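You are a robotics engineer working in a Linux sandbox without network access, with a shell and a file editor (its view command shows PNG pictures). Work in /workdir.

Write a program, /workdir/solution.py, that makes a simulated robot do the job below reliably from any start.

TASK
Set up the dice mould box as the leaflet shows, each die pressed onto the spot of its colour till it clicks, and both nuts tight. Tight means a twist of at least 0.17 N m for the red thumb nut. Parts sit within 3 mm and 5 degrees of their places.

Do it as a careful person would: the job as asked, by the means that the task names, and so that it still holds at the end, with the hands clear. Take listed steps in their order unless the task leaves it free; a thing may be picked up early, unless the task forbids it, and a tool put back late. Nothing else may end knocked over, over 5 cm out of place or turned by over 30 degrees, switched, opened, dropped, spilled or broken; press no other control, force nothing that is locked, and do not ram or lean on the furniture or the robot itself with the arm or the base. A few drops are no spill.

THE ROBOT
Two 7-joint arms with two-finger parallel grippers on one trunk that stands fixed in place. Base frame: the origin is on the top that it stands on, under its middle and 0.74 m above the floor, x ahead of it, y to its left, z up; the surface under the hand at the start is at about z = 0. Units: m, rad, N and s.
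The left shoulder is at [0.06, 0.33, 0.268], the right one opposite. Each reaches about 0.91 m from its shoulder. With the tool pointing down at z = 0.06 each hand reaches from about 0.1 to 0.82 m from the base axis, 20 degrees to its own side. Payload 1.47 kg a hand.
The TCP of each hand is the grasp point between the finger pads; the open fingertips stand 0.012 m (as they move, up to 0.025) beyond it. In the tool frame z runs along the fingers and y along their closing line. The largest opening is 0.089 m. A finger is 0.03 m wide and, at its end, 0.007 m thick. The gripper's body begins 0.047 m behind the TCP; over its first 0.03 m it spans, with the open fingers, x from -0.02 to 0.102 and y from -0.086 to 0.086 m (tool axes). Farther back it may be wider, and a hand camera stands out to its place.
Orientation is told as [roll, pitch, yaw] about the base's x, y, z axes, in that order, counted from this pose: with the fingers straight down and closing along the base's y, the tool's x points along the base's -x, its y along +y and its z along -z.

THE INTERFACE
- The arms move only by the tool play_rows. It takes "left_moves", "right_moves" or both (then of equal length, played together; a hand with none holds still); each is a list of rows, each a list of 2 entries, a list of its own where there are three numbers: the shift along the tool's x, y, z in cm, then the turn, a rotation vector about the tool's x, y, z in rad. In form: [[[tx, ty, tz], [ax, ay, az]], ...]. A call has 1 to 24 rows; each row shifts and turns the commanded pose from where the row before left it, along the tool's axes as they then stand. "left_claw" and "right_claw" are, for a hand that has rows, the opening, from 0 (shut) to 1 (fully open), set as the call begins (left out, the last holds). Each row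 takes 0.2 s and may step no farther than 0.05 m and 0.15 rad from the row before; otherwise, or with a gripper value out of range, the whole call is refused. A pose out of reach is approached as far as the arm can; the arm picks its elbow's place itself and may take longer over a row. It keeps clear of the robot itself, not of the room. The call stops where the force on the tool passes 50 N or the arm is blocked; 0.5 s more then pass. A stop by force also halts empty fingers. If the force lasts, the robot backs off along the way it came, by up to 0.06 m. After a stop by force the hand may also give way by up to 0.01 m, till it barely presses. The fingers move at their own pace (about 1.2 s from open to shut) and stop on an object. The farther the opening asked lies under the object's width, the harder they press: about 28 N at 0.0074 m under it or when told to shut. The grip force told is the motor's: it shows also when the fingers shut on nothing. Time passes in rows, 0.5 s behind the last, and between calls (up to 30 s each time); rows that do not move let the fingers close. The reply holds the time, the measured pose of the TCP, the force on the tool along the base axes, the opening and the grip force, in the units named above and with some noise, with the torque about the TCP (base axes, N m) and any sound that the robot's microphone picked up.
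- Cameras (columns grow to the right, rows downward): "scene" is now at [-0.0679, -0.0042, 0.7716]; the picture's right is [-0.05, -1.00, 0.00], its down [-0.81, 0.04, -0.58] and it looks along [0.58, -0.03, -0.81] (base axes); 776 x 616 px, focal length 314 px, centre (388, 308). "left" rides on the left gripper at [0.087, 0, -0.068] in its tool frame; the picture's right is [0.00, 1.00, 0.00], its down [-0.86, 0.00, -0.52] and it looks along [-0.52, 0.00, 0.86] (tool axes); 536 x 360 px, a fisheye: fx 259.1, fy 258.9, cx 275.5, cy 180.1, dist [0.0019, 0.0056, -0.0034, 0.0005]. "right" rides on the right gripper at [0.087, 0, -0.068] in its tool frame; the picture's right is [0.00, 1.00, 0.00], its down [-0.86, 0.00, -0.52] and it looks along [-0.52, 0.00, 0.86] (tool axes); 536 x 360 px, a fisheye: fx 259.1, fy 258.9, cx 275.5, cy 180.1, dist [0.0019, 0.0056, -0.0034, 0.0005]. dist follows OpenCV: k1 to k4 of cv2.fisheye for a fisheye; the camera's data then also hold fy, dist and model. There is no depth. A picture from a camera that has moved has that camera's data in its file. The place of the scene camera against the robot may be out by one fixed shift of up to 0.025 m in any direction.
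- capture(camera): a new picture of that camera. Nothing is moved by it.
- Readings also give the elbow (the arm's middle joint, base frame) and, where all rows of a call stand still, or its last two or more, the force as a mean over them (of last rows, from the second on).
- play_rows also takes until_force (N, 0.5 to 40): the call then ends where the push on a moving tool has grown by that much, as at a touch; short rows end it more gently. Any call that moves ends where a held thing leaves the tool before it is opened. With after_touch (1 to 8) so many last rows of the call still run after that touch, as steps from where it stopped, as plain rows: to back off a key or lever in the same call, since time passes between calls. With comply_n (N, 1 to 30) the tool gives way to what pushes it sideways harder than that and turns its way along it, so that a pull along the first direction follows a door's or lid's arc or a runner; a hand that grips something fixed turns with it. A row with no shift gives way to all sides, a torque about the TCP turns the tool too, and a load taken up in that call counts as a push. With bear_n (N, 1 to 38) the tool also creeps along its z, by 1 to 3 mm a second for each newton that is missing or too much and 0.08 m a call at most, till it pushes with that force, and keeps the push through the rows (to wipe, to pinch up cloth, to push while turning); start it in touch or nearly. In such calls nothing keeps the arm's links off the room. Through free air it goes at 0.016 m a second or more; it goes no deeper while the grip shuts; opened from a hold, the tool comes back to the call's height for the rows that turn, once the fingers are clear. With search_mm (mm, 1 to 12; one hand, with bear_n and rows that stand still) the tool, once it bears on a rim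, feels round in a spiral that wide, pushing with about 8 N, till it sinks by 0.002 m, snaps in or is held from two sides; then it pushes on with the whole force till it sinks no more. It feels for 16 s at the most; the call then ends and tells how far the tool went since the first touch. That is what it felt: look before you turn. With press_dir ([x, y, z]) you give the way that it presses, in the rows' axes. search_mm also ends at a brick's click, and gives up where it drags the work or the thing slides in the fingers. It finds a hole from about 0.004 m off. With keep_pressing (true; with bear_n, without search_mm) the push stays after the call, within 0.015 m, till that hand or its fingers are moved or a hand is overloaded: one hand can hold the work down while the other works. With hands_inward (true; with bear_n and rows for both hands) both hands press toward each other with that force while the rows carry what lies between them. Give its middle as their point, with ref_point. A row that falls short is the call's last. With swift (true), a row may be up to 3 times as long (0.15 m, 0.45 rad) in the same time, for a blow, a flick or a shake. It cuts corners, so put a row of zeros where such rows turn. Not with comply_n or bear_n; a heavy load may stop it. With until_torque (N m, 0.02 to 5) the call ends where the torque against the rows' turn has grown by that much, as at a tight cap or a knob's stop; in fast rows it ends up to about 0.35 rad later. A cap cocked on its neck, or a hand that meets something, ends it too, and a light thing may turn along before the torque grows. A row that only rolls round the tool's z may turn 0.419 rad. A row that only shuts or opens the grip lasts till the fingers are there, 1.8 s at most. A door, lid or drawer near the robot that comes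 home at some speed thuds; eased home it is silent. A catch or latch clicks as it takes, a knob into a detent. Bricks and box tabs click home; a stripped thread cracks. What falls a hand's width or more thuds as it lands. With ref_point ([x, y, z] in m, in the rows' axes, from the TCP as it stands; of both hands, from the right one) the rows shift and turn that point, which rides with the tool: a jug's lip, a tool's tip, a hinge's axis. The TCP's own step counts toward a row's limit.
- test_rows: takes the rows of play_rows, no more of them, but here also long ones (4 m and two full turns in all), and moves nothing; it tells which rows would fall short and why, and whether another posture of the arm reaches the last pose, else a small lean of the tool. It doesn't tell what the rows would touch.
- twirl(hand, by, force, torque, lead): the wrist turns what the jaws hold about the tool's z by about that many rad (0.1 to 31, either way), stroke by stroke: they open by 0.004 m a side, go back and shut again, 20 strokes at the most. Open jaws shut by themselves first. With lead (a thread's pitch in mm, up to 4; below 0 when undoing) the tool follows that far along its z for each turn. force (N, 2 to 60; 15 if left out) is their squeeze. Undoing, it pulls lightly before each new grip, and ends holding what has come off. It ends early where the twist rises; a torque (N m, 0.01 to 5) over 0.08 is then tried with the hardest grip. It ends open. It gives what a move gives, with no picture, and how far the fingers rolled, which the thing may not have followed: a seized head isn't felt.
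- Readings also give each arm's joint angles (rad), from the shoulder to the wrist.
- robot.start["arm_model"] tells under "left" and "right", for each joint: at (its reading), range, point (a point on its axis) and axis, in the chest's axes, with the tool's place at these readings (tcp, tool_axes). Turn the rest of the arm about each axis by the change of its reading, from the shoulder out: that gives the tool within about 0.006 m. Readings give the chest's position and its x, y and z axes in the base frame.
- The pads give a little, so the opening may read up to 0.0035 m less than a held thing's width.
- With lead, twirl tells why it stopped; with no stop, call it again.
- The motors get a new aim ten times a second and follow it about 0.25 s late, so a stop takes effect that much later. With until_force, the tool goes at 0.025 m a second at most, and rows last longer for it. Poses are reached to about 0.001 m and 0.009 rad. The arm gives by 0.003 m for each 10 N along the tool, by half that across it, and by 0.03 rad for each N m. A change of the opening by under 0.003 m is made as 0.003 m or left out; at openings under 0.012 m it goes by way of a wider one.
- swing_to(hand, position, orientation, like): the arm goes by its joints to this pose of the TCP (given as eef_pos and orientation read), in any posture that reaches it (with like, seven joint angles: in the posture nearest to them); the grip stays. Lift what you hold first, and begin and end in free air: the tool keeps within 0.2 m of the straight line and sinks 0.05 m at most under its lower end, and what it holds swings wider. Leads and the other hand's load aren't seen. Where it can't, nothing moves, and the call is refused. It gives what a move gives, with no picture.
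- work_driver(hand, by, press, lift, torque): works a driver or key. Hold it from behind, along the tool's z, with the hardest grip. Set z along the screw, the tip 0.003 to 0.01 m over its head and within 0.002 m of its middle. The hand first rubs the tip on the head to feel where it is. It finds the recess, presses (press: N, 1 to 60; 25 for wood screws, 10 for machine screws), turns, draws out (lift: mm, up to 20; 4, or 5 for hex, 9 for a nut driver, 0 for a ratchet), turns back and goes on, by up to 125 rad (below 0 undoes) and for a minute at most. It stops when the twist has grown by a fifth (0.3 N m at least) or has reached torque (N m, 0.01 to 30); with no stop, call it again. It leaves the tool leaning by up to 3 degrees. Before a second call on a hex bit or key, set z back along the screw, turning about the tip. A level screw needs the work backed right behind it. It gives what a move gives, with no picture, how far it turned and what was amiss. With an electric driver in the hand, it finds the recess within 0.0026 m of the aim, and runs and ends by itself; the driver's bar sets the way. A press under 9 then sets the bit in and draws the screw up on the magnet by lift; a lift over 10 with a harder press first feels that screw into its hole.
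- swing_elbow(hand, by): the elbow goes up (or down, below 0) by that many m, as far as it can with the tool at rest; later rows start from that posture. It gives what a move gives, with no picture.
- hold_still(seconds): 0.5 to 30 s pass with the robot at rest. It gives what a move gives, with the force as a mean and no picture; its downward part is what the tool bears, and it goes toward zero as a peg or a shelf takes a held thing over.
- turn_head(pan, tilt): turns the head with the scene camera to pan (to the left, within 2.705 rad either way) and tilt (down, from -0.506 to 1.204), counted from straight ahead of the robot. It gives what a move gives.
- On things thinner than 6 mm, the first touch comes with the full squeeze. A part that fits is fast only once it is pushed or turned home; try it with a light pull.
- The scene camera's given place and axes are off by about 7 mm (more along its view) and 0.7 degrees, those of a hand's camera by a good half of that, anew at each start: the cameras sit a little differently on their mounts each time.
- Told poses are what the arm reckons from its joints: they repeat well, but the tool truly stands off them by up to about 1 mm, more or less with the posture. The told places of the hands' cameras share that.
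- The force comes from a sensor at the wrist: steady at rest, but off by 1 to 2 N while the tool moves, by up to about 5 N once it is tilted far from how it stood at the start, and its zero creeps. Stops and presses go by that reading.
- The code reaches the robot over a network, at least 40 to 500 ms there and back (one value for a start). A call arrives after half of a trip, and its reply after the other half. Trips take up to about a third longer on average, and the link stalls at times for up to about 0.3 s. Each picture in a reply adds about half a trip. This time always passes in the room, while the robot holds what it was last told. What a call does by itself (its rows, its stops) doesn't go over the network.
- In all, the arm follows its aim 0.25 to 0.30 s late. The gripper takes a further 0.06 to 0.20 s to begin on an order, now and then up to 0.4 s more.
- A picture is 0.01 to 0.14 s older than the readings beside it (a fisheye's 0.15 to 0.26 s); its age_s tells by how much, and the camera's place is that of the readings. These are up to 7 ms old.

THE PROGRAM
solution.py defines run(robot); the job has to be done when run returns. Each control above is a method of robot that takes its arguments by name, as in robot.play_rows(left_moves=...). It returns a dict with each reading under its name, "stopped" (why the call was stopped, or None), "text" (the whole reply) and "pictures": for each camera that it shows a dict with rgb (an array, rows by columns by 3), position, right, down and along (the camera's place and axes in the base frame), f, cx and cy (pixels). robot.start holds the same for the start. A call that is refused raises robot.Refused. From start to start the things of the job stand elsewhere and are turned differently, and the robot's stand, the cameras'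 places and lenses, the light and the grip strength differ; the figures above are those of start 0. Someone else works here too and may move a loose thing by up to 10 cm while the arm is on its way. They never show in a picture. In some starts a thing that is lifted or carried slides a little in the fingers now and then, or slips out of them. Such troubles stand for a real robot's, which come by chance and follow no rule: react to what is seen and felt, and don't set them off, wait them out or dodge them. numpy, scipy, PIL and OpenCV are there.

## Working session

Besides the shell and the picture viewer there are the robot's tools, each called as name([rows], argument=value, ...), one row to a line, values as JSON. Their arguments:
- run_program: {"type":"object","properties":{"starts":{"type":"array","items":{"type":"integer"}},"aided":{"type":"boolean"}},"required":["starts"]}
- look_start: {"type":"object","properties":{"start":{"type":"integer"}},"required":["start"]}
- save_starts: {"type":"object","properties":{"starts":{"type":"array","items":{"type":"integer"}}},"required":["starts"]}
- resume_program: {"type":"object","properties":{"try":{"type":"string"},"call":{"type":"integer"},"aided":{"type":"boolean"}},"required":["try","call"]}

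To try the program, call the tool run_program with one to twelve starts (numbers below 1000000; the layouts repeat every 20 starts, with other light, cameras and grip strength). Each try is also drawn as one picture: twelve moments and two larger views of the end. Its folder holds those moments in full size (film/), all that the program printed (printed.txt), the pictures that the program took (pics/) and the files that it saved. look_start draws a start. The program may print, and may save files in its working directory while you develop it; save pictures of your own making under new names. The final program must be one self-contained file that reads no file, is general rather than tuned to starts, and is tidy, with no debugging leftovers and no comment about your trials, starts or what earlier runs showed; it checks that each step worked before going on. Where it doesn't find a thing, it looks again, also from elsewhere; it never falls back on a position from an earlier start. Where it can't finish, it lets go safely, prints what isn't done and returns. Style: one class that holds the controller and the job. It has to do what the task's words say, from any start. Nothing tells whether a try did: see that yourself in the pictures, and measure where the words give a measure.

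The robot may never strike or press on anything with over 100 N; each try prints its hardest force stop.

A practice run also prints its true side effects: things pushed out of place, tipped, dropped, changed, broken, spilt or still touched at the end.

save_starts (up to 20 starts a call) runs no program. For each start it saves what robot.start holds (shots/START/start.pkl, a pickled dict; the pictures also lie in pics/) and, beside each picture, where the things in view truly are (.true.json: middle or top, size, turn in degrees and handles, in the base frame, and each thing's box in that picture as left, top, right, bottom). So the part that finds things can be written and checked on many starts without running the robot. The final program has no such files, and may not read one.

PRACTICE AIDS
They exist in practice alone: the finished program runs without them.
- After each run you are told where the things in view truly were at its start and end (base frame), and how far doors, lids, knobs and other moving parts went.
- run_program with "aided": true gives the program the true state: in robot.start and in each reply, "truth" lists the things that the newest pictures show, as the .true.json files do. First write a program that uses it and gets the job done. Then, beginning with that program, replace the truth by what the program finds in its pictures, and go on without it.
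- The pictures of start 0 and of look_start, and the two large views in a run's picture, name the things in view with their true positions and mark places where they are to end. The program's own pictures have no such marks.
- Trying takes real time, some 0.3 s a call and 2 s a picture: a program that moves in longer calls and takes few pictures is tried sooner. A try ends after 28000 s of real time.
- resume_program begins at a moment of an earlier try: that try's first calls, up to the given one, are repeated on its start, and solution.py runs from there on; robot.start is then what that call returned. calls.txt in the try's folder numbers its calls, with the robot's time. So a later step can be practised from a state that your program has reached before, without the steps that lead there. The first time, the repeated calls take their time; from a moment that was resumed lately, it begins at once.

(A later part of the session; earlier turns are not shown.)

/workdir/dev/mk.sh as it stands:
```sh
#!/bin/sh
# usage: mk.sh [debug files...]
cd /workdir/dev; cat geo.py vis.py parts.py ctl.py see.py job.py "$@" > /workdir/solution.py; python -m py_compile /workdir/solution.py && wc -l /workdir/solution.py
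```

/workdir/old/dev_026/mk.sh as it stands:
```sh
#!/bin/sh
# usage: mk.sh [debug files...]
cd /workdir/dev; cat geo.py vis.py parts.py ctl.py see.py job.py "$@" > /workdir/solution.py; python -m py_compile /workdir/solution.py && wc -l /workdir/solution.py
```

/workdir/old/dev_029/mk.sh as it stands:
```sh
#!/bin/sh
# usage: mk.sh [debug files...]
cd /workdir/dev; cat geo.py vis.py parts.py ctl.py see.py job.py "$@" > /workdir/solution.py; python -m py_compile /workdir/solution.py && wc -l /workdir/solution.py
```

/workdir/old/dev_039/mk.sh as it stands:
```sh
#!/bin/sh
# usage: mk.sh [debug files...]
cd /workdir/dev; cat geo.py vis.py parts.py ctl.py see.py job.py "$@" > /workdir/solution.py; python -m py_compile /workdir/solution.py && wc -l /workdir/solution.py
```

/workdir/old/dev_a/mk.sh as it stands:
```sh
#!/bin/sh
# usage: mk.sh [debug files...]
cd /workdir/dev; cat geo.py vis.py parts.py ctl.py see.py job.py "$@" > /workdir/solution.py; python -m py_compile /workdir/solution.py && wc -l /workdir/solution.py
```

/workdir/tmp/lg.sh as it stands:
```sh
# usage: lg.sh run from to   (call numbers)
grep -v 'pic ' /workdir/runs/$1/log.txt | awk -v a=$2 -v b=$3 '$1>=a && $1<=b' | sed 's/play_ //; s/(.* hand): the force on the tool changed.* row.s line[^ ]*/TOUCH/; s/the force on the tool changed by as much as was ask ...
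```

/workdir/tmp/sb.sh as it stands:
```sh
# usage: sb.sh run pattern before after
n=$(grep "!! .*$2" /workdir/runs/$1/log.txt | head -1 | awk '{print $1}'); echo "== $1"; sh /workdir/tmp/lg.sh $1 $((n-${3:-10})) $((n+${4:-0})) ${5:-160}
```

run_program(starts=[238,258,123,125,127,131], aided=true)

```text
start 238: the program ran to its end; ended at 2021 s after 1207 calls; force stops 0; side effects: none; picture: runs/052_start238/film.png
truly, at the start (base frame, m): mould base middle [0.479, 0.205, 0.044], turned 157.0 degrees; grooved post middle [0.331, -0.017, 0.029], turned 85.0 degrees; grooved post middle [0.806, 0.388, 0.029], turned -164.0 degrees; grooved post middle [0.757, 0.396, 0.029], turned -40.0 degrees; grooved post middle [0.582, 0.602, 0.029], turned 45.0 degrees; long acrylic wall middle [0.602, 0.449, 0.03], turned 38.0 degrees; long acrylic wall middle [0.637, 0.405, 0.03], turned 38.0 degrees; short acrylic wall middle [0.708, 0.533, 0.03], turned 38.0 degrees; short acrylic wall middle [0.743, 0.489, 0.03], turned 38.0 degrees; clamp frame middle [0.231, 0.076, 0.005], turned 34.0 degrees; red four-sided die middle [0.149, -0.117, 0.006], turned -109.0 degrees; orange six-sided die middle [0.39, 0.376, 0.01], turned -96.0 degrees; yellow eight-sided die middle [0.292, -0.09, 0.009], turned 91.0 degrees; green ten-sided die middle [0.104, 0.233, 0.01], turned -145.0 degrees; pink percentile die middle [0.041, 0.166, 0.01], turned 110.0 degrees; blue twelve-sided die middle [0.132, -0.229, 0.01], turned 102.0 degrees
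truly, at the end (base frame, m): mould base middle [0.477, 0.203, 0.044], turned 158.0 degrees; grooved post middle [0.39, 0.189, 0.035], turned 158.0 degrees; grooved post middle [0.563, 0.217, 0.035], turned 158.0 degrees; grooved post middle [0.424, 0.273, 0.036], turned -112.0 degrees; grooved post middle [0.53, 0.133, 0.035], turned 68.0 degrees; long acrylic wall middle [0.494, 0.245, 0.039], turned -22.0 degrees; long acrylic wall middle [0.46, 0.161, 0.039], turned -22.0 degrees; short acrylic wall middle [0.546, 0.175, 0.039], turned 68.0 degrees; short acrylic wall middle [0.407, 0.23, 0.039], turned 68.0 degrees; clamp frame middle [0.476, 0.203, 0.069], turned -22.0 degrees; red four-sided die middle [0.514, 0.17, 0.03], turned -13.0 degrees; orange six-sided die middle [0.485, 0.18, 0.035], turned -10.0 degrees; yellow eight-sided die middle [0.455, 0.192, 0.033], turned -175.0 degrees; green ten-sided die middle [0.425, 0.204, 0.033], turned -147.0 degrees; pink percentile die middle [0.514, 0.205, 0.033], turned -110.0 degrees; blue twelve-sided die middle [0.483, 0.218, 0.033], turned 40.0 degrees
Setback: the red part is not home
Setback: the pink part is not where it was
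Done.
t=2021 calls=1207 pics=118 cpu=106 mem=377

start 258: the program ran to its end; ended at 2280 s after 1533 calls; force stops 0; side effects: none; picture: runs/052_start258/film.png
truly, at the start (base frame, m): mould base middle [0.479, 0.205, 0.044], turned 157.0 degrees; grooved post middle [0.331, -0.017, 0.029], turned 85.0 degrees; grooved post middle [0.806, 0.388, 0.029], turned -164.0 degrees; grooved post middle [0.757, 0.396, 0.029], turned -40.0 degrees; grooved post middle [0.582, 0.602, 0.029], turned 45.0 degrees; long acrylic wall middle [0.602, 0.449, 0.03], turned 38.0 degrees; long acrylic wall middle [0.637, 0.405, 0.03], turned 38.0 degrees; short acrylic wall middle [0.708, 0.533, 0.03], turned 38.0 degrees; short acrylic wall middle [0.743, 0.489, 0.03], turned 38.0 degrees; clamp frame middle [0.231, 0.076, 0.005], turned 34.0 degrees; red four-sided die middle [0.149, -0.117, 0.006], turned -109.0 degrees; orange six-sided die middle [0.39, 0.376, 0.01], turned -96.0 degrees; yellow eight-sided die middle [0.292, -0.09, 0.009], turned 91.0 degrees; green ten-sided die middle [0.104, 0.233, 0.01], turned -145.0 degrees; pink percentile die middle [0.041, 0.166, 0.01], turned 110.0 degrees; blue twelve-sided die middle [0.132, -0.229, 0.01], turned 102.0 degrees
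truly, at the end (base frame, m): mould base middle [0.475, 0.2, 0.044], turned 158.0 degrees; grooved post middle [0.389, 0.186, 0.035], turned 158.0 degrees; grooved post middle [0.562, 0.214, 0.035], turned 158.0 degrees; grooved post middle [0.422, 0.269, 0.036], turned -112.0 degrees; grooved post middle [0.528, 0.13, 0.035], turned -21.0 degrees; long acrylic wall middle [0.492, 0.241, 0.039], turned -22.0 degrees; long acrylic wall middle [0.459, 0.157, 0.039], turned -22.0 degrees; short acrylic wall middle [0.545, 0.172, 0.039], turned 68.0 degrees; short acrylic wall middle [0.405, 0.228, 0.039], turned 68.0 degrees; clamp frame middle [0.476, 0.2, 0.069], turned -22.0 degrees; orange six-sided die middle [0.483, 0.177, 0.035], turned -11.0 degrees; yellow eight-sided die middle [0.454, 0.189, 0.033], turned 95.0 degrees; green ten-sided die middle [0.424, 0.201, 0.033], turned -147.0 degrees; pink percentile die middle [0.513, 0.202, 0.033], turned 136.0 degrees; blue twelve-sided die middle [0.481, 0.214, 0.033], turned 42.0 degrees; purple twenty-sided die middle [0.45, 0.227, 0.034], turned 88.0 degrees
Setback: stopped in row 2 (right hand): the held thing left the tool; the commanded pose is now the measured one
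Setback: stopped in row 3 (right hand): the held thing left the tool; the commanded pose is now the measured one
Setback: stopped in row 5 (left hand): the held thing left the tool; the commanded pose is now the measured one
Setback: the fingers did not get the long wall part
Setback: the fingers did not get the long wall part
Setback: the fingers did not get the nut part
Setback: stopped in row 6 (left hand): the held thing left the tool; the commanded pose is now the measured one
Done.
t=2280 calls=1533 pics=172 cpu=133 mem=379

start 123: the program ran to its end; ended at 1940 s after 1116 calls; force stops 0; side effects: none; picture: runs/052_start123/film.png
truly, at the start (base frame, m): mould base middle [0.486, -0.077, 0.044], turned 85.0 degrees; grooved post middle [0.365, 0.032, 0.029], turned -40.0 degrees; grooved post middle [0.364, -0.053, 0.029], turned 11.0 degrees; grooved post middle [0.606, -0.006, 0.029], turned 159.0 degrees; grooved post middle [0.569, 0.129, 0.029], turned 178.0 degrees; long acrylic wall middle [0.459, 0.151, 0.03], turned 89.0 degrees; long acrylic wall middle [0.515, 0.15, 0.03], turned 89.0 degrees; short acrylic wall middle [0.461, 0.286, 0.03], turned 89.0 degrees; short acrylic wall middle [0.517, 0.285, 0.03], turned 89.0 degrees; clamp frame middle [0.512, -0.508, 0.005], turned 95.0 degrees; red four-sided die middle [0.642, -0.075, 0.006], turned 56.0 degrees; orange six-sided die middle [0.599, -0.185, 0.01], turned -90.0 degrees; yellow eight-sided die middle [0.604, -0.275, 0.009], turned 160.0 degrees; green ten-sided die middle [0.342, -0.145, 0.01], turned 75.0 degrees; pink percentile die middle [0.467, -0.284, 0.01], turned -59.0 degrees; blue twelve-sided die middle [0.31, -0.286, 0.01], turned -113.0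 degrees
truly, at the end (base frame, m): mould base middle [0.481, -0.075, 0.044], turned 85.0 degrees; grooved post middle [0.443, 0.004, 0.035], turned -95.0 degrees; grooved post middle [0.533, -0.004, 0.036], turned -5.0 degrees; grooved post middle [0.52, -0.153, 0.035], turned 86.0 degrees; grooved post middle [0.43, -0.145, 0.035], turned 86.0 degrees; long acrylic wall middle [0.437, -0.071, 0.039], turned -95.0 degrees; long acrylic wall middle [0.525, -0.078, 0.039], turned 85.0 degrees; short acrylic wall middle [0.475, -0.149, 0.039], turned 175.0 degrees; short acrylic wall middle [0.488, 0.0, 0.039], turned 175.0 degrees; clamp frame middle [0.481, -0.075, 0.069], turned -95.0 degrees; red four-sided die middle [0.46, -0.122, 0.03], turned -165.0 degrees; orange six-sided die middle [0.462, -0.089, 0.035], turned 99.0 degrees; yellow eight-sided die middle [0.465, -0.057, 0.033], turned -159.0 degrees; green ten-sided die middle [0.467, -0.025, 0.033], turned -178.0 degrees; pink percentile die middle [0.494, -0.11, 0.033], turned 107.0 degrees; blue twelve-sided die middle [0.497, -0.076, 0.033], turned 30.0 degrees
Setback: stopped in row 2 (left hand): the held thing left the tool; the commanded pose is now the measured one
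Setback: stopped in row 3 (left hand): the held thing left the tool; the commanded pose is now the measured one
Setback: stopped in row 6 (left hand): the held thing left the tool; the commanded pose is now the measured one
Setback: stopped in row 3 (left hand): the held thing left the tool; the commanded pose is now the measured one
Done.
t=1940 calls=1116 pics=112 cpu=98 mem=379

start 125: the program ran to its end; ended at 1594 s after 897 calls; force stops 0; side effects: none; picture: runs/052_start125/film.png
truly, at the start (base frame, m): mould base middle [0.528, -0.033, 0.044], turned -15.0 degrees; grooved post middle [0.358, 0.024, 0.029], turned -33.0 degrees; grooved post middle [0.431, 0.348, 0.029], turned -70.0 degrees; grooved post middle [0.63, 0.317, 0.029], turned 59.0 degrees; grooved post middle [0.428, 0.169, 0.029], turned -105.0 degrees; long acrylic wall middle [0.515, 0.191, 0.03], turned 90.0 degrees; long acrylic wall middle [0.571, 0.191, 0.03], turned 90.0 degrees; short acrylic wall middle [0.515, 0.326, 0.03], turned 90.0 degrees; short acrylic wall middle [0.571, 0.326, 0.03], turned 90.0 degrees; clamp frame middle [0.326, -0.319, 0.005], turned 11.0 degrees; red four-sided die middle [0.421, -0.168, 0.006], turned 4.0 degrees; orange six-sided die middle [0.53, -0.245, 0.01], turned 35.0 degrees; yellow eight-sided die middle [0.339, -0.118, 0.009], turned -33.0 degrees; green ten-sided die middle [0.633, -0.28, 0.01], turned -176.0 degrees; pink percentile die middle [0.495, -0.17, 0.01], turned -95.0 degrees; blue twelve-sided die middle [0.629, -0.436, 0.01], turned -83.0 degrees
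truly, at the end (base frame, m): mould base middle [0.527, -0.033, 0.044], turned -16.0 degrees; grooved post middle [0.612, -0.01, 0.036], turned -16.0 degrees; grooved post middle [0.467, 0.03, 0.035], turned 164.0 degrees; grooved post middle [0.442, -0.056, 0.035], turned 75.0 degrees; grooved post middle [0.587, -0.097, 0.035], turned -106.0 degrees; long acrylic wall middle [0.54, 0.01, 0.039], turned 164.0 degrees; long acrylic wall middle [0.516, -0.077, 0.039], turned 164.0 degrees; short acrylic wall middle [0.6, -0.054, 0.039], turned 74.0 degrees; short acrylic wall middle [0.454, -0.013, 0.039], turned 74.0 degrees; clamp frame middle [0.527, -0.034, 0.069], turned -16.0 degrees; red four-sided die middle [0.486, -0.002, 0.03], turned -65.0 degrees; orange six-sided die middle [0.516, -0.012, 0.035], turned 102.0 degrees; yellow eight-sided die middle [0.547, -0.02, 0.033], turned -169.0 degrees; green ten-sided die middle [0.578, -0.029, 0.033], turned -128.0 degrees; pink percentile die middle [0.49, -0.039, 0.033], turned -173.0 degrees; blue twelve-sided die middle [0.523, -0.049, 0.033], turned 107.0 degrees
Done.
t=1594 calls=897 pics=88 cpu=74 mem=376

start 127: the program ran to its end; ended at 2220 s after 1115 calls; force stops 0; side effects: none; picture: runs/052_start127/film.png
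truly, at the start (base frame, m): mould base middle [0.48, 0.001, 0.044], turned 95.0 degrees; grooved post middle [0.629, 0.385, 0.029], turned 26.0 degrees; grooved post middle [0.345, 0.398, 0.029], turned 124.0 degrees; grooved post middle [0.323, 0.156, 0.029], turned -86.0 degrees; grooved post middle [0.392, 0.276, 0.029], turned -61.0 degrees; long acrylic wall middle [0.473, 0.244, 0.03], turned 95.0 degrees; long acrylic wall middle [0.529, 0.248, 0.03], turned 95.0 degrees; short acrylic wall middle [0.462, 0.378, 0.03], turned 95.0 degrees; short acrylic wall middle [0.518, 0.383, 0.03], turned 95.0 degrees; clamp frame middle [0.5, -0.386, 0.005], turned -169.0 degrees; red four-sided die middle [0.419, -0.239, 0.006], turned -17.0 degrees; orange six-sided die middle [0.333, -0.166, 0.01], turned 34.0 degrees; yellow eight-sided die middle [0.479, -0.161, 0.009], turned 82.0 degrees; green ten-sided die middle [0.592, -0.172, 0.01], turned 69.0 degrees; pink percentile die middle [0.617, -0.006, 0.01], turned -75.0 degrees; blue twelve-sided die middle [0.62, -0.091, 0.01], turned 102.0 degrees
truly, at the end (base frame, m): mould base middle [0.469, 0.001, 0.044], turned 92.0 degrees; grooved post middle [0.422, 0.074, 0.035], turned -88.0 degrees; grooved post middle [0.518, -0.072, 0.035], turned 2.0 degrees; grooved post middle [0.512, 0.078, 0.036], turned 2.0 degrees; grooved post middle [0.428, -0.076, 0.035], turned -177.0 degrees; long acrylic wall middle [0.425, -0.001, 0.039], turned -88.0 degrees; long acrylic wall middle [0.514, 0.002, 0.039], turned 92.0 degrees; short acrylic wall middle [0.467, 0.076, 0.039], turned -178.0 degrees; short acrylic wall middle [0.473, -0.074, 0.039], turned -178.0 degrees; clamp frame middle [0.47, 0.001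, 0.069], turned -88.0 degrees; red four-sided die middle [0.455, -0.048, 0.03], turned -136.0 degrees; orange six-sided die middle [0.452, -0.016, 0.035], turned 151.0 degrees; yellow eight-sided die middle [0.451, 0.016, 0.033], turned -61.0 degrees; green ten-sided die middle [0.45, 0.048, 0.033], turned -169.0 degrees; pink percentile die middle [0.487, -0.032, 0.033], turned -94.0 degrees; blue twelve-sided die middle [0.485, 0.002, 0.033], turned 81.0 degrees
Setback: stopped in row 8 (left hand): the held thing left the tool; the commanded pose is now the measured one
Setback: stopped in row 8 (left hand): the held thing left the tool; the commanded pose is now the measured one
Done.
t=2220 calls=1115 pics=115 cpu=105 mem=378

start 131: the program ran to its end; ended at 2033 s after 1195 calls; force stops 0; side effects: none; picture: runs/052_start131/film.png
truly, at the start (base frame, m): mould base middle [0.552, -0.134, 0.044], turned -35.0 degrees; grooved post middle [0.353, 0.013, 0.029], turned 111.0 degrees; grooved post middle [0.361, 0.072, 0.029], turned 137.0 degrees; grooved post middle [0.542, 0.367, 0.029], turned 22.0 degrees; grooved post middle [0.572, 0.262, 0.029], turned 5.0 degrees; long acrylic wall middle [0.452, 0.15, 0.03], turned 90.0 degrees; long acrylic wall middle [0.508, 0.15, 0.03], turned 90.0 degrees; short acrylic wall middle [0.452, 0.285, 0.03], turned 90.0 degrees; short acrylic wall middle [0.508, 0.285, 0.03], turned 90.0 degrees; clamp frame middle [0.43, -0.39, 0.005], turned 90.0 degrees; red four-sided die middle [0.366, -0.15, 0.006], turned -11.0 degrees; orange six-sided die middle [0.62, -0.49, 0.01], turned -73.0 degrees; yellow eight-sided die middle [0.609, -0.33, 0.009], turned -127.0 degrees; green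 ten-sided die middle [0.459, -0.557, 0.01], turned -41.0 degrees; pink percentile die middle [0.248, -0.319, 0.01], turned -79.0 degrees; blue twelve-sided die middle [0.328, -0.231, 0.01], turned 129.0 degrees
truly, at the end (base frame, m): mould base middle [0.551, -0.133, 0.044], turned -35.0 degrees; grooved post middle [0.639, -0.139, 0.036], turned 55.0 degrees; grooved post middle [0.587, -0.213, 0.035], turned 145.0 degrees; grooved post middle [0.515, -0.054, 0.035], turned -125.0 degrees; grooved post middle [0.464, -0.127, 0.035], turned 55.0 degrees; long acrylic wall middle [0.577, -0.097, 0.039], turned 145.0 degrees; long acrylic wall middle [0.526, -0.17, 0.039], turned 145.0 degrees; short acrylic wall middle [0.613, -0.176, 0.039], turned 55.0 degrees; short acrylic wall middle [0.49, -0.091, 0.039], turned -125.0 degrees; clamp frame middle [0.551, -0.134, 0.069], turned 145.0 degrees; red four-sided die middle [0.522, -0.093, 0.03], turned 169.0 degrees; orange six-sided die middle [0.548, -0.109, 0.035], turned -145.0 degrees; yellow eight-sided die middle [0.574, -0.128, 0.033], turned -99.0 degrees; green ten-sided die middle [0.601, -0.146, 0.033], turned -89.0 degrees; pink percentile die middle [0.514, -0.127, 0.033], turned 169.0 degrees; blue twelve-sided die middle [0.542, -0.147, 0.033], turned -88.0 degrees
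Setback: stopped in row 6 (right hand): the held thing left the tool; the commanded pose is now the measured one
Setback: stopped in row 4 (right hand): the held thing left the tool; the commanded pose is now the measured one
Setback: stopped in row 5 (left hand): the held thing left the tool; the commanded pose is now the measured one
Done.
t=2033 calls=1195 pics=130 cpu=108 mem=377
```

```bash
cd /workdir; for r in 238 258 123 125 127 131; do f=runs/052_start$r/log.txt; echo "== $r elbow $(grep -c elbow $f) edge $(grep -c 'edge_out ->' $f) $(grep -c 'edge_out -> True' $f) tests $(grep -c 'test fails' $f)"; grep -v "test fails\| pic " $f | grep -B1 '\. play.*left the tool' | sed 's/  */ /g; s/play_ //; s/stopped in//; s/(.*//' | cut -c1-100; done; sh tmp/sb.sh 052_start238 "not home" 22 0
```

```text
== 238 elbow 4 edge 0 0 tests 20
== 258 elbow 4 edge 0 0 tests 20
 238 315.4 press right 38
 239 316.0 . r 2 [456. 194. 66.] F [0.8 1.3 1.4] w17.0  row 2 
--
 239 316.0 free_hands
 241 317.0 . r 4 [456.4 194. 88.6] F [0.7 0.1 0.1] w4.1  row 3 
--
 909 1225.7 put_in left long wall
 911 1227.4 . l 12 [575.8 402.4 110.6] F [ 0.5 -0.5 0.2] w0.0  row 5 
--
1404 1824.1 put_in left nut
1406 1826.0 . l 8 [536.2 487. 85.4] F [ 0. -0.1 0.3] w0.0  row 6 
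== 123 elbow 2 edge 0 0 tests 0
 236 343.6 press left 38
 237 345.4 . l 2 [466.3 -57.8 68. ] F [1.8 0.1 1.1] w13.7  row 2 
--
 237 345.4 free_hands
 239 346.5 . l 4 [466. -57.4 90.8] F [ 0.1 0.1 -0.1] w8.4  row 3 
--
 643 948.7 . l 2 [ 494.2 -111.3 70.2] F [ 0.5 -1.7 27. ] w9.5 snap 
 644 951.8 . l 6 [ 494.5 -111. 73.6] F [0.5 0. 3.1] w1.9  row 6 
--
 644 951.8 free_hands
 646 953.0 . l 4 [ 494.1 -110.3 98.1] F [0.4 0.2 0.2] w8.0  row 3 
== 125 elbow 0 edge 0 0 tests 0
== 127 elbow 0 edge 0 0 tests 0
 207 327.1 . l 7 [426.4 -57.1 98.8] F [-0.4 0.2 0.5] w16.8 q0.9,0.3,-0.2,2.1,0.9,0.7
 208 329.5 . l 8 [462.3 15.8 103.8] F [-0.1 0. -0.3] w0.0  row 8 
--
 625 1065.6 . l 8 [381.6 254.7 140.2] F [-0.1 0.4 -0.4] w19.9 q-0.1,-0.4,0.3,2.7,0.1,0.8
 626 1068.0 . l 9 [427.5 72.5 130.5] F [0. 0.5 0. ] w0.0  row 8 
== 131 elbow 2 edge 0 0 tests 0
 446 661.0 put_in right blue
 448 663.7 . r 7 [ 420.6 -146.7 120.2] F [-0.3 0.2 0.6] w0.0  row 6 
--
 841 1238.6 put_in right short wall
 843 1241.0 . r 11 [452.7 279.4 165.2] F [-0.3 -0.2 0.3] w0.0  row 4 
--
 958 1397.9 put_in left short wall
 961 1400.4 . l 10 [508.6 284. 169.3] F [ 1.1 1.7 -0.6] w0.0  row 5 
== 052_start238
 376 539.5 . r 2 [513.5 168.6 68.8] F [ 1.3 1.9 29.4] w0.0 
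 377 540.6 . r 2 [514.3 170.1 68.7] F [ 2.6 4.1 34.4] w0.0 
 378 542.1 . r 2 [514.6 172.7 68.8] F [0.1 0.3 2.4] w0.0 row 2 (right hand): the arm was blocked (hand on something outside); the commanded pose is now the q0.8
 379 543.2 . r 1 [514.6 172.9 68.8] F [-0.3 0.6 2.4] w0.0 
 380 544.5 . r 1 _claw=0.2 [515. 173.1 70.3] F [0.3 0.5 3.7] w18.0 
 381 545.6 . r 1 [514. 172.3 82.1] F [-0.5 0. 0.3] w18.0 
 381 545.6 feel_top right red 0
 382 547.0 . r 1 _claw=0 [513. 167.2 81.4] F [-0.2 0. -0.1] w0.0 
 383 547.9 . r 1 _claw=0 [513. 167.2 81.4] F [-0.3 -0. -0.1] w0.0 
 384 551.0 . r 14 force=3 [513.7 168. 69.5] F [-0.4 0. 0.4] w0.0 row 12 (right hand): TOUCH
 384 551.0 feel_top -> -0.0011999999999999927
 384 551.0 press right 45
 385 552.1 . r 2 [513.3 167.5 69.4] F [0.5 0.2 6.6] w0.0 
 386 553.2 . r 2 [513.5 167.6 69.2] F [ 0. 0.7 12. ] w0.0 
 387 554.2 . r 2 [513.4 168.2 69. ] F [ 0.7 1.7 18. ] w0.0 
 388 555.3 . r 2 [513.4 168.4 68.8] F [ 1.2 2.1 23.1] w0.0 
 389 556.4 . r 2 [514.3 170.5 68.5] F [ 2.7 4.3 29. ] w0.0 
 390 557.5 . r 2 [514.3 172.3 67.7] F [ 3.6 6.8 32.8] w0.0 
 391 559.1 . r 2 [514.9 177.4 67. ] F [0.1 0.7 1.8] w0.0 row 2 (right hand): the arm was blocked (hand on something outside); the commanded pose is now the q0.8
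 392 560.0 . r 1 [515.6 177.1 67.1] F [0. 1.2 2.8] w0.0 
 393 561.2 . r 1 _claw=0.2 [515.9 177.2 68.2] F [0.2 1. 4. ] w18.4 
 394 562.1 . r 1 [515. 177.1 79.2] F [ 0. -0.2 -1. ] w18.0 
 395 563.2 . r 1 [514.7 177. 100.2] F [-0.2 0.1 -0.1] w18.0 
 395 563.2 die_is_on right red
 397 564.3 on spot red 0.00 [ 4.2 0.6 -0. ] truth [-16.6 -19. 0.3]
 397 564.3 die_is_on -> False
 398 565.9 . r 2 [514.9 177.1 129.8] F [-0.4 -0.1 -0.4] w18.0 
 398 565.9 !! put_in the red part is not home
 398 565.9 !! fill the red part is not home
 398 565.9 free_hands
```

```bash
cd /workdir && sh tmp/lg.sh 052_start238 338 376 125; echo ...; sh tmp/lg.sh 052_start238 398 500 200 | grep -v " \. [lr] \| swing \|test fails"
```

```text
 338 474.3 . l 11 [289.1 351.7 261.2] F [-0.2 -0.8 0.4] w29.6 q-0.7,-0.8,0.1,2.6,0.5,1.6
 339 477.2 . l 11 [304.6 536. 340.2] F [-0.7 -0.3 0.3] w29.6 q-1.1,-0.6,0.3,2.2,0.2,1.5
 339 477.2 put_in right red
 341 480.1 . r 9 [429.8 -39.1 88.6] F [-1. -0.7 -2.2] w17.6 q0.3,0.4,0.2,2.0,0.5,1.1
 342 482.6 . r 8 [515.9 171.3 109. ] F [-0.1 -0.5 -0.3] w17.6 q0.8,0.9,0.0,1.1,-0.0,1.2
 344 483.7 base True 0.94 [ 0.2 -0.1 -0. ] 0.6
 344 483.7 load red 1 True 0.42 [ 0.3 1.6 -0. -20.6 61.1 -15.9] truth [-1.5 -1.8 -1.3]
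 344 483.7 lower_in right 0.005
 345 487.0 . r 11 force=5 [516.6 171.6 73. ] F [-0.1 0.1 -0.6] w17.6 
 346 487.9 . r 1 [517.1 171.8 74.6] F [-0.1 -0.1 -0.5] w17.6 
 347 489.4 . r 9 force=4 [517. 172. 71.5] F [ 0.1 0. -0.2] w17.6 row 5 (right hand): TOUCH
 348 503.7 . r 2 ear_n=8 ch_mm=3 [514.8 168.9 60.8] F [-0.5 -0.1 6.9] w16.8 row 2 (right hand): SANK; the commanded pose is n
 349 504.6 . r 1 force=5 [514.9 169. 60.8] F [-0.2 0. -0.3] w16.8 
 349 504.6 lower_in -> True
 349 504.6 press right 20
 350 505.7 . r 2 [514.8 169. 60.8] F [0.4 0.2 6.5] w16.8 
 351 506.8 . r 2 [515.1 169. 60.8] F [-0.3 0.8 11.5] w16.8 
 352 507.9 . r 2 [515. 169.2 60.8] F [-0.6 0.2 18.2] w16.8 
 353 509.4 . r 4 [514.7 168.8 60.8] F [-0.4 -0.2 0.1] w16.8 q0.8,0.9,0.1,1.2,0.0,1.1
 354 510.6 . r 1 _claw=0.27 [514.9 168.9 60.7] F [-0.4 -0.1 -0.3] w23.2 
 355 511.9 . r 3 [517. 168.3 96. ] F [-0.3 0.1 -0.7] w23.2 q0.8,0.9,0.1,1.1,0.0,1.2
 355 511.9 feel_top right red 0
 356 513.4 . r 1 _claw=0 [513.2 167.6 82.3] F [-0.4 -0.1 -0.1] w0.0 
 357 514.2 . r 1 _claw=0 [513.3 167.6 82.3] F [-0.3 -0.1 -0.2] w0.0 
 358 517.5 . r 14 force=3 [513.9 168.5 69.6] F [-0.4 -0.1 0.5] w0.0 row 13 (right hand): TOUCH
 358 517.5 feel_top -> -0.0011000000000000038
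 358 517.5 press right 38
 359 518.5 . r 2 [513.2 167.5 69.4] F [0.3 0.9 6.2] w0.0 
 360 519.6 . r 2 [513.4 168. 69.3] F [ 0. -0.1 12. ] w0.0 
 361 520.7 . r 2 [513.2 167.6 69.2] F [-0.1 0.1 18.7] w0.0 
 362 521.8 . r 2 [513.3 167.9 69.1] F [ 0. -0.1 24.9] w0.0 
 363 522.9 . r 2 [513.3 167.8 69. ] F [-0.6 0.4 30.7] w0.0 
 364 524.0 . r 2 [513.9 168.5 68.8] F [ 0.2 1.1 36.4] w0.0 
 365 525.6 . r 2 [514. 168.7 69.6] F [-0.5 0.3 0.8] w0.0 row 2 (right hand): the arm was blocked (hand on something outside);
 366 526.4 . r 1 [514.2 168.9 69.6] F [-0.3 -0.1 2.1] w0.0 
 367 527.7 . r 1 _claw=0.2 [514.4 169.5 70.2] F [-0. 0.5 2.7] w18.0 
 368 528.6 . r 1 [514.1 168.5 82.7] F [-0.5 -0.4 -1. ] w18.0 
 368 528.6 feel_top right red 0
 369 530.0 . r 1 _claw=0 [513.4 167.2 81.7] F [-0.2 -0.1 -0.3] w0.0 
 370 530.9 . r 1 _claw=0 [513.4 167.2 81.7] F [-0.3 -0. -0.2] w0.0 
 371 534.0 . r 14 force=3 [513.3 168.1 69.5] F [ 0. -0.1 0.7] w0.0 row 12 (right hand): TOUCH
 371 534.0 feel_top -> -0.0011999999999999927
 371 534.0 press right 42
 372 535.1 . r 2 [513. 167.3 69.4] F [0. 0.7 6.4] w0.0 
 373 536.2 . r 2 [513.2 167.2 69.3] F [-0.2 0.7 11.9] w0.0 
 374 537.3 . r 2 [513.4 167.8 69.1] F [ 0.4 0.8 18.2] w0.0 
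 375 538.4 . r 2 [513.5 167.8 69. ] F [ 0.3 1.2 24.5] w0.0 
 376 539.5 . r 2 [513.5 168.6 68.8] F [ 1.3 1.9 29.4] w0.0 
...
 398 565.9 !! put_in the red part is not home
 398 565.9 !! fill the red part is not home
 398 565.9 free_hands
 404 575.6 survey red
 450 620.7 base True 0.77 [ 0.1 -0.8 0. ] -4.6
 450 620.7 stock frame [231 76 6] 0.74 z1.0 | long wall [638 404 29] 0.90 z1.0 | long wall [603 449 29] 0.69 z1.0 | short wall [743 488 30] 0.73 z1.0 | short wall [709 532 30] 0.67 z1.0 | post [760 39
 450 620.7 hunt red 
 470 657.2 hunt -> True
 470 657.2 fill red
 471 657.2 choose red left True 3.4 [504.9 152.9 63.2] open 33
 477 669.8 inspect red 0.82 [ 0.1 0.1 -0. ] truth [-1.3 -0.6 0.3]
 478 669.8 choose red left True 2.8 [505.1 153.2 63.1] open 33
 481 676.3 put_in left red
 486 685.0 base True 0.93 [0.4 0.3 0. ] -1.0
 486 685.0 load red 1 True 0.48 [ 0.5 1.6 0. -55.7 -0.5 -4.8] truth [-1.6 2. -0.6]
 486 685.0 lower_in left 0.005
 489 691.6 lower_in -> True
 489 691.6 press left 20
 496 700.2 fill purple
 497 700.2 choose purple left False 17.1 [ 93.8 -10.8 29.8] open 37
```

```bash
cd /workdir && sh dev/mk.sh && cp solution.py old/final_b.py && rm -rf old/dev_b && cp -r dev old/dev_b && md5sum solution.py && awk 'length>120' solution.py | wc -l; grep -n "open(\|truth\|pickle\|print(" solution.py; grep -n "#" solution.py | grep -v -- "------" | head; python - <<'EOF'
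import ast,re
s=open('/workdir/solution.py').read(); t=ast.parse(s)
names=[n.name for n in ast.walk(t) if isinstance(n,(ast.FunctionDef,ast.ClassDef))]
print('unused',[n for n in names if len(re.findall(r'\b'+n+r'\b',s))<2], 'classes',[n.name for n in ast.walk(t) if isinstance(n,ast.ClassDef)])
EOF
```

```text
1967 /workdir/solution.py
0350803bfda541ad56cc9b4961f77578  solution.py
0
1936:                print("Setback:", setback)
1957:                print("Setback:", setback)
1963:        print(f"Not done: {', '.join(missing)}." if missing else "Done.")
127:# Hue range in degrees of each colour, and the saturation or else the chroma that it has at least.
519:# The mould base, in its own axes from the middle of its underside.
532:# The leaflet on its stand, from the table under the middle of its lower edge, facing along x.
539:# The leaflet's steps; each seat is (part, x, y, z, yaw in degrees) on the base.
550:# Where each hand waits and looks at the table from: distance and bearing from its shoulder, height and tilt.
unused ['run', '__init__'] classes ['MouldBoxJob']
```

run_program(starts=[140,141,142,143,144])

```text
start 140: the program ran to its end; ended at 1718 s after 931 calls; force stops 0; side effects: none; picture: runs/053_start140/film.png
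truly, at the start (base frame, m): mould base middle [0.526, 0.01, 0.044], turned -150.0 degrees; grooved post middle [0.364, 0.166, 0.029], turned 78.0 degrees; grooved post middle [0.596, 0.255, 0.029], turned -12.0 degrees; grooved post middle [0.338, 0.214, 0.029], turned 29.0 degrees; grooved post middle [0.541, 0.184, 0.029], turned -93.0 degrees; long acrylic wall middle [0.433, 0.275, 0.03], turned 89.0 degrees; long acrylic wall middle [0.489, 0.274, 0.03], turned 89.0 degrees; short acrylic wall middle [0.436, 0.41, 0.03], turned 89.0 degrees; short acrylic wall middle [0.492, 0.409, 0.03], turned 89.0 degrees; clamp frame middle [0.435, -0.3, 0.005], turned 88.0 degrees; red four-sided die middle [0.336, -0.128, 0.006], turned 6.0 degrees; orange six-sided die middle [0.613, -0.339, 0.01], turned -174.0 degrees; yellow eight-sided die middle [0.528, -0.232, 0.009], turned 177.0 degrees; green ten-sided die middle [0.664, -0.368, 0.01], turned -130.0 degrees; pink percentile die middle [0.552, -0.325, 0.01], turned -15.0 degrees; blue twelve-sided die middle [0.566, -0.173, 0.01], turned 177.0 degrees
truly, at the end (base frame, m): mould base middle [0.522, 0.013, 0.044], turned -151.0 degrees; grooved post middle [0.479, -0.063, 0.036], turned 29.0 degrees; grooved post middle [0.61, 0.01, 0.035], turned -61.0 degrees; grooved post middle [0.567, 0.088, 0.035], turned 29.0 degrees; grooved post middle [0.435, 0.016, 0.035], turned -61.0 degrees; long acrylic wall middle [0.501, 0.053, 0.039], turned 29.0 degrees; long acrylic wall middle [0.545, -0.026, 0.039], turned -151.0 degrees; short acrylic wall middle [0.589, 0.048, 0.039], turned 119.0 degrees; short acrylic wall middle [0.457, -0.024, 0.039], turned -61.0 degrees; clamp frame middle [0.522, 0.014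, 0.069], turned -151.0 degrees; red four-sided die middle [0.574, 0.021, 0.03], turned -84.0 degrees; orange six-sided die middle [0.545, 0.005, 0.035], turned -140.0 degrees; yellow eight-sided die middle [0.517, -0.011, 0.033], turned -35.0 degrees; green ten-sided die middle [0.489, -0.026, 0.033], turned -99.0 degrees; pink percentile die middle [0.544, 0.043, 0.033], turned -86.0 degrees; blue twelve-sided die middle [0.514, 0.027, 0.033], turned 149.0 degrees
Done.

start 141: the program ran to its end; ended at 1820 s after 1101 calls; force stops 0; side effects: none; picture: runs/053_start141/film.png
truly, at the start (base frame, m): mould base middle [0.456, -0.003, 0.044], turned 47.0 degrees; grooved post middle [0.328, 0.182, 0.029], turned 74.0 degrees; grooved post middle [0.648, 0.069, 0.029], turned 74.0 degrees; grooved post middle [0.603, 0.364, 0.029], turned 127.0 degrees; grooved post middle [0.572, 0.255, 0.029], turned 137.0 degrees; long acrylic wall middle [0.416, 0.263, 0.03], turned 87.0 degrees; long acrylic wall middle [0.472, 0.26, 0.03], turned 87.0 degrees; short acrylic wall middle [0.424, 0.398, 0.03], turned 87.0 degrees; short acrylic wall middle [0.48, 0.395, 0.03], turned 87.0 degrees; clamp frame middle [0.437, -0.215, 0.005], turned -179.0 degrees; red four-sided die middle [0.621, -0.231, 0.006], turned -33.0 degrees; orange six-sided die middle [0.597, -0.3, 0.01], turned -123.0 degrees; yellow eight-sided die middle [0.523, -0.359, 0.009], turned 45.0 degrees; green ten-sided die middle [0.499, -0.506, 0.01], turned -154.0 degrees; pink percentile die middle [0.427, -0.446, 0.01], turned -82.0 degrees; blue twelve-sided die middle [0.643, -0.143, 0.01], turned 124.0 degrees
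truly, at the end (base frame, m): mould base middle [0.45, 0.001, 0.044], turned 46.0 degrees; grooved post middle [0.535, 0.025, 0.036], turned 47.0 degrees; grooved post middle [0.432, -0.084, 0.035], turned -134.0 degrees; grooved post middle [0.366, -0.022, 0.035], turned 46.0 degrees; grooved post middle [0.47, 0.087, 0.035], turned 46.0 degrees; long acrylic wall middle [0.418, 0.033, 0.039], turned -134.0 degrees; long acrylic wall middle [0.483, -0.029, 0.039], turned -134.0 degrees; short acrylic wall middle [0.502, 0.056, 0.039], turned -44.0 degrees; short acrylic wall middle [0.4, -0.053, 0.039], turned -44.0 degrees; clamp frame middle [0.451, 0.002, 0.069], turned -134.0 degrees; red four-sided die middle [0.404, -0.022, 0.03], turned 123.0 degrees; orange six-sided die middle [0.426, 0.002, 0.035], turned -137.0 degrees; yellow eight-sided die middle [0.448, 0.025, 0.033], turned -18.0 degrees; green ten-sided die middle [0.471, 0.049, 0.033], turned -80.0 degrees; pink percentile die middle [0.439, -0.034, 0.033], turned -9.0 degrees; blue twelve-sided die middle [0.462, -0.01, 0.033], turned 170.0 degrees
Setback: stopped in row 5 (left hand): the held thing left the tool; the commanded pose is now the measured one
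Setback: stopped in row 10 (left hand): the held thing left the tool; the commanded pose is now the measured one
Done.

start 142: the program ran to its end; ended at 2415 s after 1434 calls; force stops 0; side effects: none; picture: runs/053_start142/film.png
truly, at the start (base frame, m): mould base middle [0.496, -0.063, 0.044], turned 91.0 degrees; grooved post middle [0.56, -0.264, 0.029], turned -177.0 degrees; grooved post middle [0.601, 0.204, 0.029], turned 7.0 degrees; grooved post middle [0.328, 0.24, 0.029], turned -8.0 degrees; grooved post middle [0.615, -0.003, 0.029], turned 78.0 degrees; long acrylic wall middle [0.445, 0.194, 0.03], turned 89.0 degrees; long acrylic wall middle [0.501, 0.193, 0.03], turned 89.0 degrees; short acrylic wall middle [0.447, 0.329, 0.03], turned 89.0 degrees; short acrylic wall middle [0.503, 0.328, 0.03], turned 89.0 degrees; clamp frame middle [0.415, -0.357, 0.005], turned 88.0 degrees; red four-sided die middle [0.571, -0.438, 0.006], turned 96.0 degrees; orange six-sided die middle [0.619, -0.527, 0.01], turned 57.0 degrees; yellow eight-sided die middle [0.638, -0.12, 0.009], turned -31.0 degrees; green ten-sided die middle [0.628, 0.059, 0.01], turned 57.0 degrees; pink percentile die middle [0.513, -0.255, 0.01], turned -54.0 degrees; blue twelve-sided die middle [0.613, -0.299, 0.01], turned -118.0 degrees
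truly, at the end (base frame, m): mould base middle [0.489, -0.06, 0.044], turned 90.0 degrees; grooved post middle [0.535, -0.135, 0.035], turned -180.0 degrees; grooved post middle [0.444, -0.135, 0.035], turned -90.0 degrees; grooved post middle [0.533, 0.015, 0.036], turned 1.0 degrees; grooved post middle [0.443, 0.015, 0.035], turned 91.0 degrees; long acrylic wall middle [0.534, -0.06, 0.039], turned -89.0 degrees; long acrylic wall middle [0.444, -0.061, 0.039], turned -90.0 degrees; short acrylic wall middle [0.489, 0.016, 0.039], turned 0.0 degrees; short acrylic wall middle [0.49, -0.135, 0.039], turned 1.0 degrees; clamp frame middle [0.489, -0.06, 0.069], turned -90.0 degrees; red four-sided die middle [0.473, -0.108, 0.03], turned -139.0 degrees; orange six-sided die middle [0.471, -0.076, 0.035], turned 47.0 degrees; yellow eight-sided die middle [0.471, -0.044, 0.033], turned 117.0 degrees; green ten-sided die middle [0.47, -0.012, 0.033], turned -156.0 degrees; pink percentile die middle [0.505, -0.094, 0.033], turned -143.0 degrees; blue twelve-sided die middle [0.505, -0.06, 0.033], turned 87.0 degrees
Setback: stopped in row 8 (right hand): the held thing left the tool; the commanded pose is now the measured one
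Setback: the fingers met something
Setback: stopped in row 5 (left hand): the held thing left the tool; the commanded pose is now the measured one
Setback: no long wall part is in reach
Setback: the fingers did not get the long wall part
Setback: the long wall part is not where it was
Done.

start 143: the program ran to its end; ended at 1843 s after 967 calls; force stops 0; side effects: none; picture: runs/053_start143/film.png
truly, at the start (base frame, m): mould base middle [0.486, -0.077, 0.044], turned 85.0 degrees; grooved post middle [0.365, 0.032, 0.029], turned -40.0 degrees; grooved post middle [0.364, -0.053, 0.029], turned 11.0 degrees; grooved post middle [0.606, -0.006, 0.029], turned 159.0 degrees; grooved post middle [0.569, 0.129, 0.029], turned 178.0 degrees; long acrylic wall middle [0.459, 0.151, 0.03], turned 89.0 degrees; long acrylic wall middle [0.515, 0.15, 0.03], turned 89.0 degrees; short acrylic wall middle [0.461, 0.286, 0.03], turned 89.0 degrees; short acrylic wall middle [0.517, 0.285, 0.03], turned 89.0 degrees; clamp frame middle [0.512, -0.508, 0.005], turned 95.0 degrees; red four-sided die middle [0.642, -0.075, 0.006], turned 56.0 degrees; orange six-sided die middle [0.599, -0.185, 0.01], turned -90.0 degrees; yellow eight-sided die middle [0.604, -0.275, 0.009], turned 160.0 degrees; green ten-sided die middle [0.342, -0.145, 0.01], turned 75.0 degrees; pink percentile die middle [0.467, -0.284, 0.01], turned -59.0 degrees; blue twelve-sided die middle [0.31, -0.286, 0.01], turned -113.0 degrees
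truly, at the end (base frame, m): mould base middle [0.482, -0.075, 0.044], turned 86.0 degrees; grooved post middle [0.442, 0.003, 0.035], turned 86.0 degrees; grooved post middle [0.532, -0.003, 0.036], turned -4.0 degrees; grooved post middle [0.521, -0.153, 0.035], turned 176.0 degrees; grooved post middle [0.431, -0.146, 0.035], turned 86.0 degrees; long acrylic wall middle [0.437, -0.071, 0.039], turned -94.0 degrees; long acrylic wall middle [0.527, -0.078, 0.039], turned 86.0 degrees; short acrylic wall middle [0.477, -0.149, 0.039], turned 176.0 degrees; short acrylic wall middle [0.486, 0.0, 0.039], turned 176.0 degrees; clamp frame middle [0.481, -0.074, 0.069], turned -94.0 degrees; red four-sided die middle [0.462, -0.122, 0.03], turned -154.0 degrees; orange six-sided die middle [0.462, -0.089, 0.035], turned 97.0 degrees; yellow eight-sided die middle [0.465, -0.057, 0.033], turned 112.0 degrees; green ten-sided die middle [0.467, -0.025, 0.033], turned 139.0 degrees; pink percentile die middle [0.495, -0.11, 0.033], turned 110.0 degrees; blue twelve-sided die middle [0.498, -0.076, 0.033], turned 29.0 degrees
Setback: stopped in row 5 (left hand): the held thing left the tool; the commanded pose is now the measured one
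Setback: stopped in row 3 (left hand): the held thing left the tool; the commanded pose is now the measured one
Done.

start 144: the program ran to its end; ended at 1813 s after 972 calls; force stops 0; side effects: none; picture: runs/053_start144/film.png
truly, at the start (base frame, m): mould base middle [0.443, -0.1, 0.044], turned -166.0 degrees; grooved post middle [0.479, 0.116, 0.029], turned 5.0 degrees; grooved post middle [0.634, -0.004, 0.029], turned -3.0 degrees; grooved post middle [0.443, 0.032, 0.029], turned -2.0 degrees; grooved post middle [0.444, 0.185, 0.029], turned -61.0 degrees; long acrylic wall middle [0.574, 0.162, 0.03], turned 95.0 degrees; long acrylic wall middle [0.63, 0.167, 0.03], turned 95.0 degrees; short acrylic wall middle [0.563, 0.297, 0.03], turned 95.0 degrees; short acrylic wall middle [0.619, 0.301, 0.03], turned 95.0 degrees; clamp frame middle [0.327, -0.337, 0.005], turned -162.0 degrees; red four-sided die middle [0.628, -0.072, 0.006], turned -58.0 degrees; orange six-sided die middle [0.614, -0.124, 0.01], turned 139.0 degrees; yellow eight-sided die middle [0.517, -0.297, 0.009], turned 134.0 degrees; green ten-sided die middle [0.669, -0.228, 0.01], turned -85.0 degrees; pink percentile die middle [0.577, -0.533, 0.01], turned 132.0 degrees; blue twelve-sided die middle [0.589, -0.228, 0.01], turned -145.0 degrees
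truly, at the end (base frame, m): mould base middle [0.441, -0.104, 0.044], turned -165.0 degrees; grooved post middle [0.503, -0.042, 0.035], turned -75.0 degrees; grooved post middle [0.525, -0.129, 0.035], turned 104.0 degrees; grooved post middle [0.38, -0.167, 0.035], turned 15.0 degrees; grooved post middle [0.358, -0.079, 0.036], turned -165.0 degrees; long acrylic wall middle [0.453, -0.148, 0.039], turned 14.0 degrees; long acrylic wall middle [0.431, -0.061, 0.039], turned 14.0 degrees; short acrylic wall middle [0.369, -0.124, 0.039], turned -75.0 degrees; short acrylic wall middle [0.515, -0.086, 0.039], turned 105.0 degrees; clamp frame middle [0.442, -0.104, 0.069], turned -165.0 degrees; red four-sided die middle [0.494, -0.109, 0.03], turned -95.0 degrees; orange six-sided die middle [0.461, -0.117, 0.035], turned 146.0 degrees; yellow eight-sided die middle [0.43, -0.125, 0.033], turned -48.0 degrees; green ten-sided die middle [0.399, -0.133, 0.033], turned -31.0 degrees; pink percentile die middle [0.47, -0.08, 0.033], turned -114.0 degrees; blue twelve-sided die middle [0.437, -0.089, 0.033], turned 139.0 degrees
Setback: the green part is not where it was
Done.
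```

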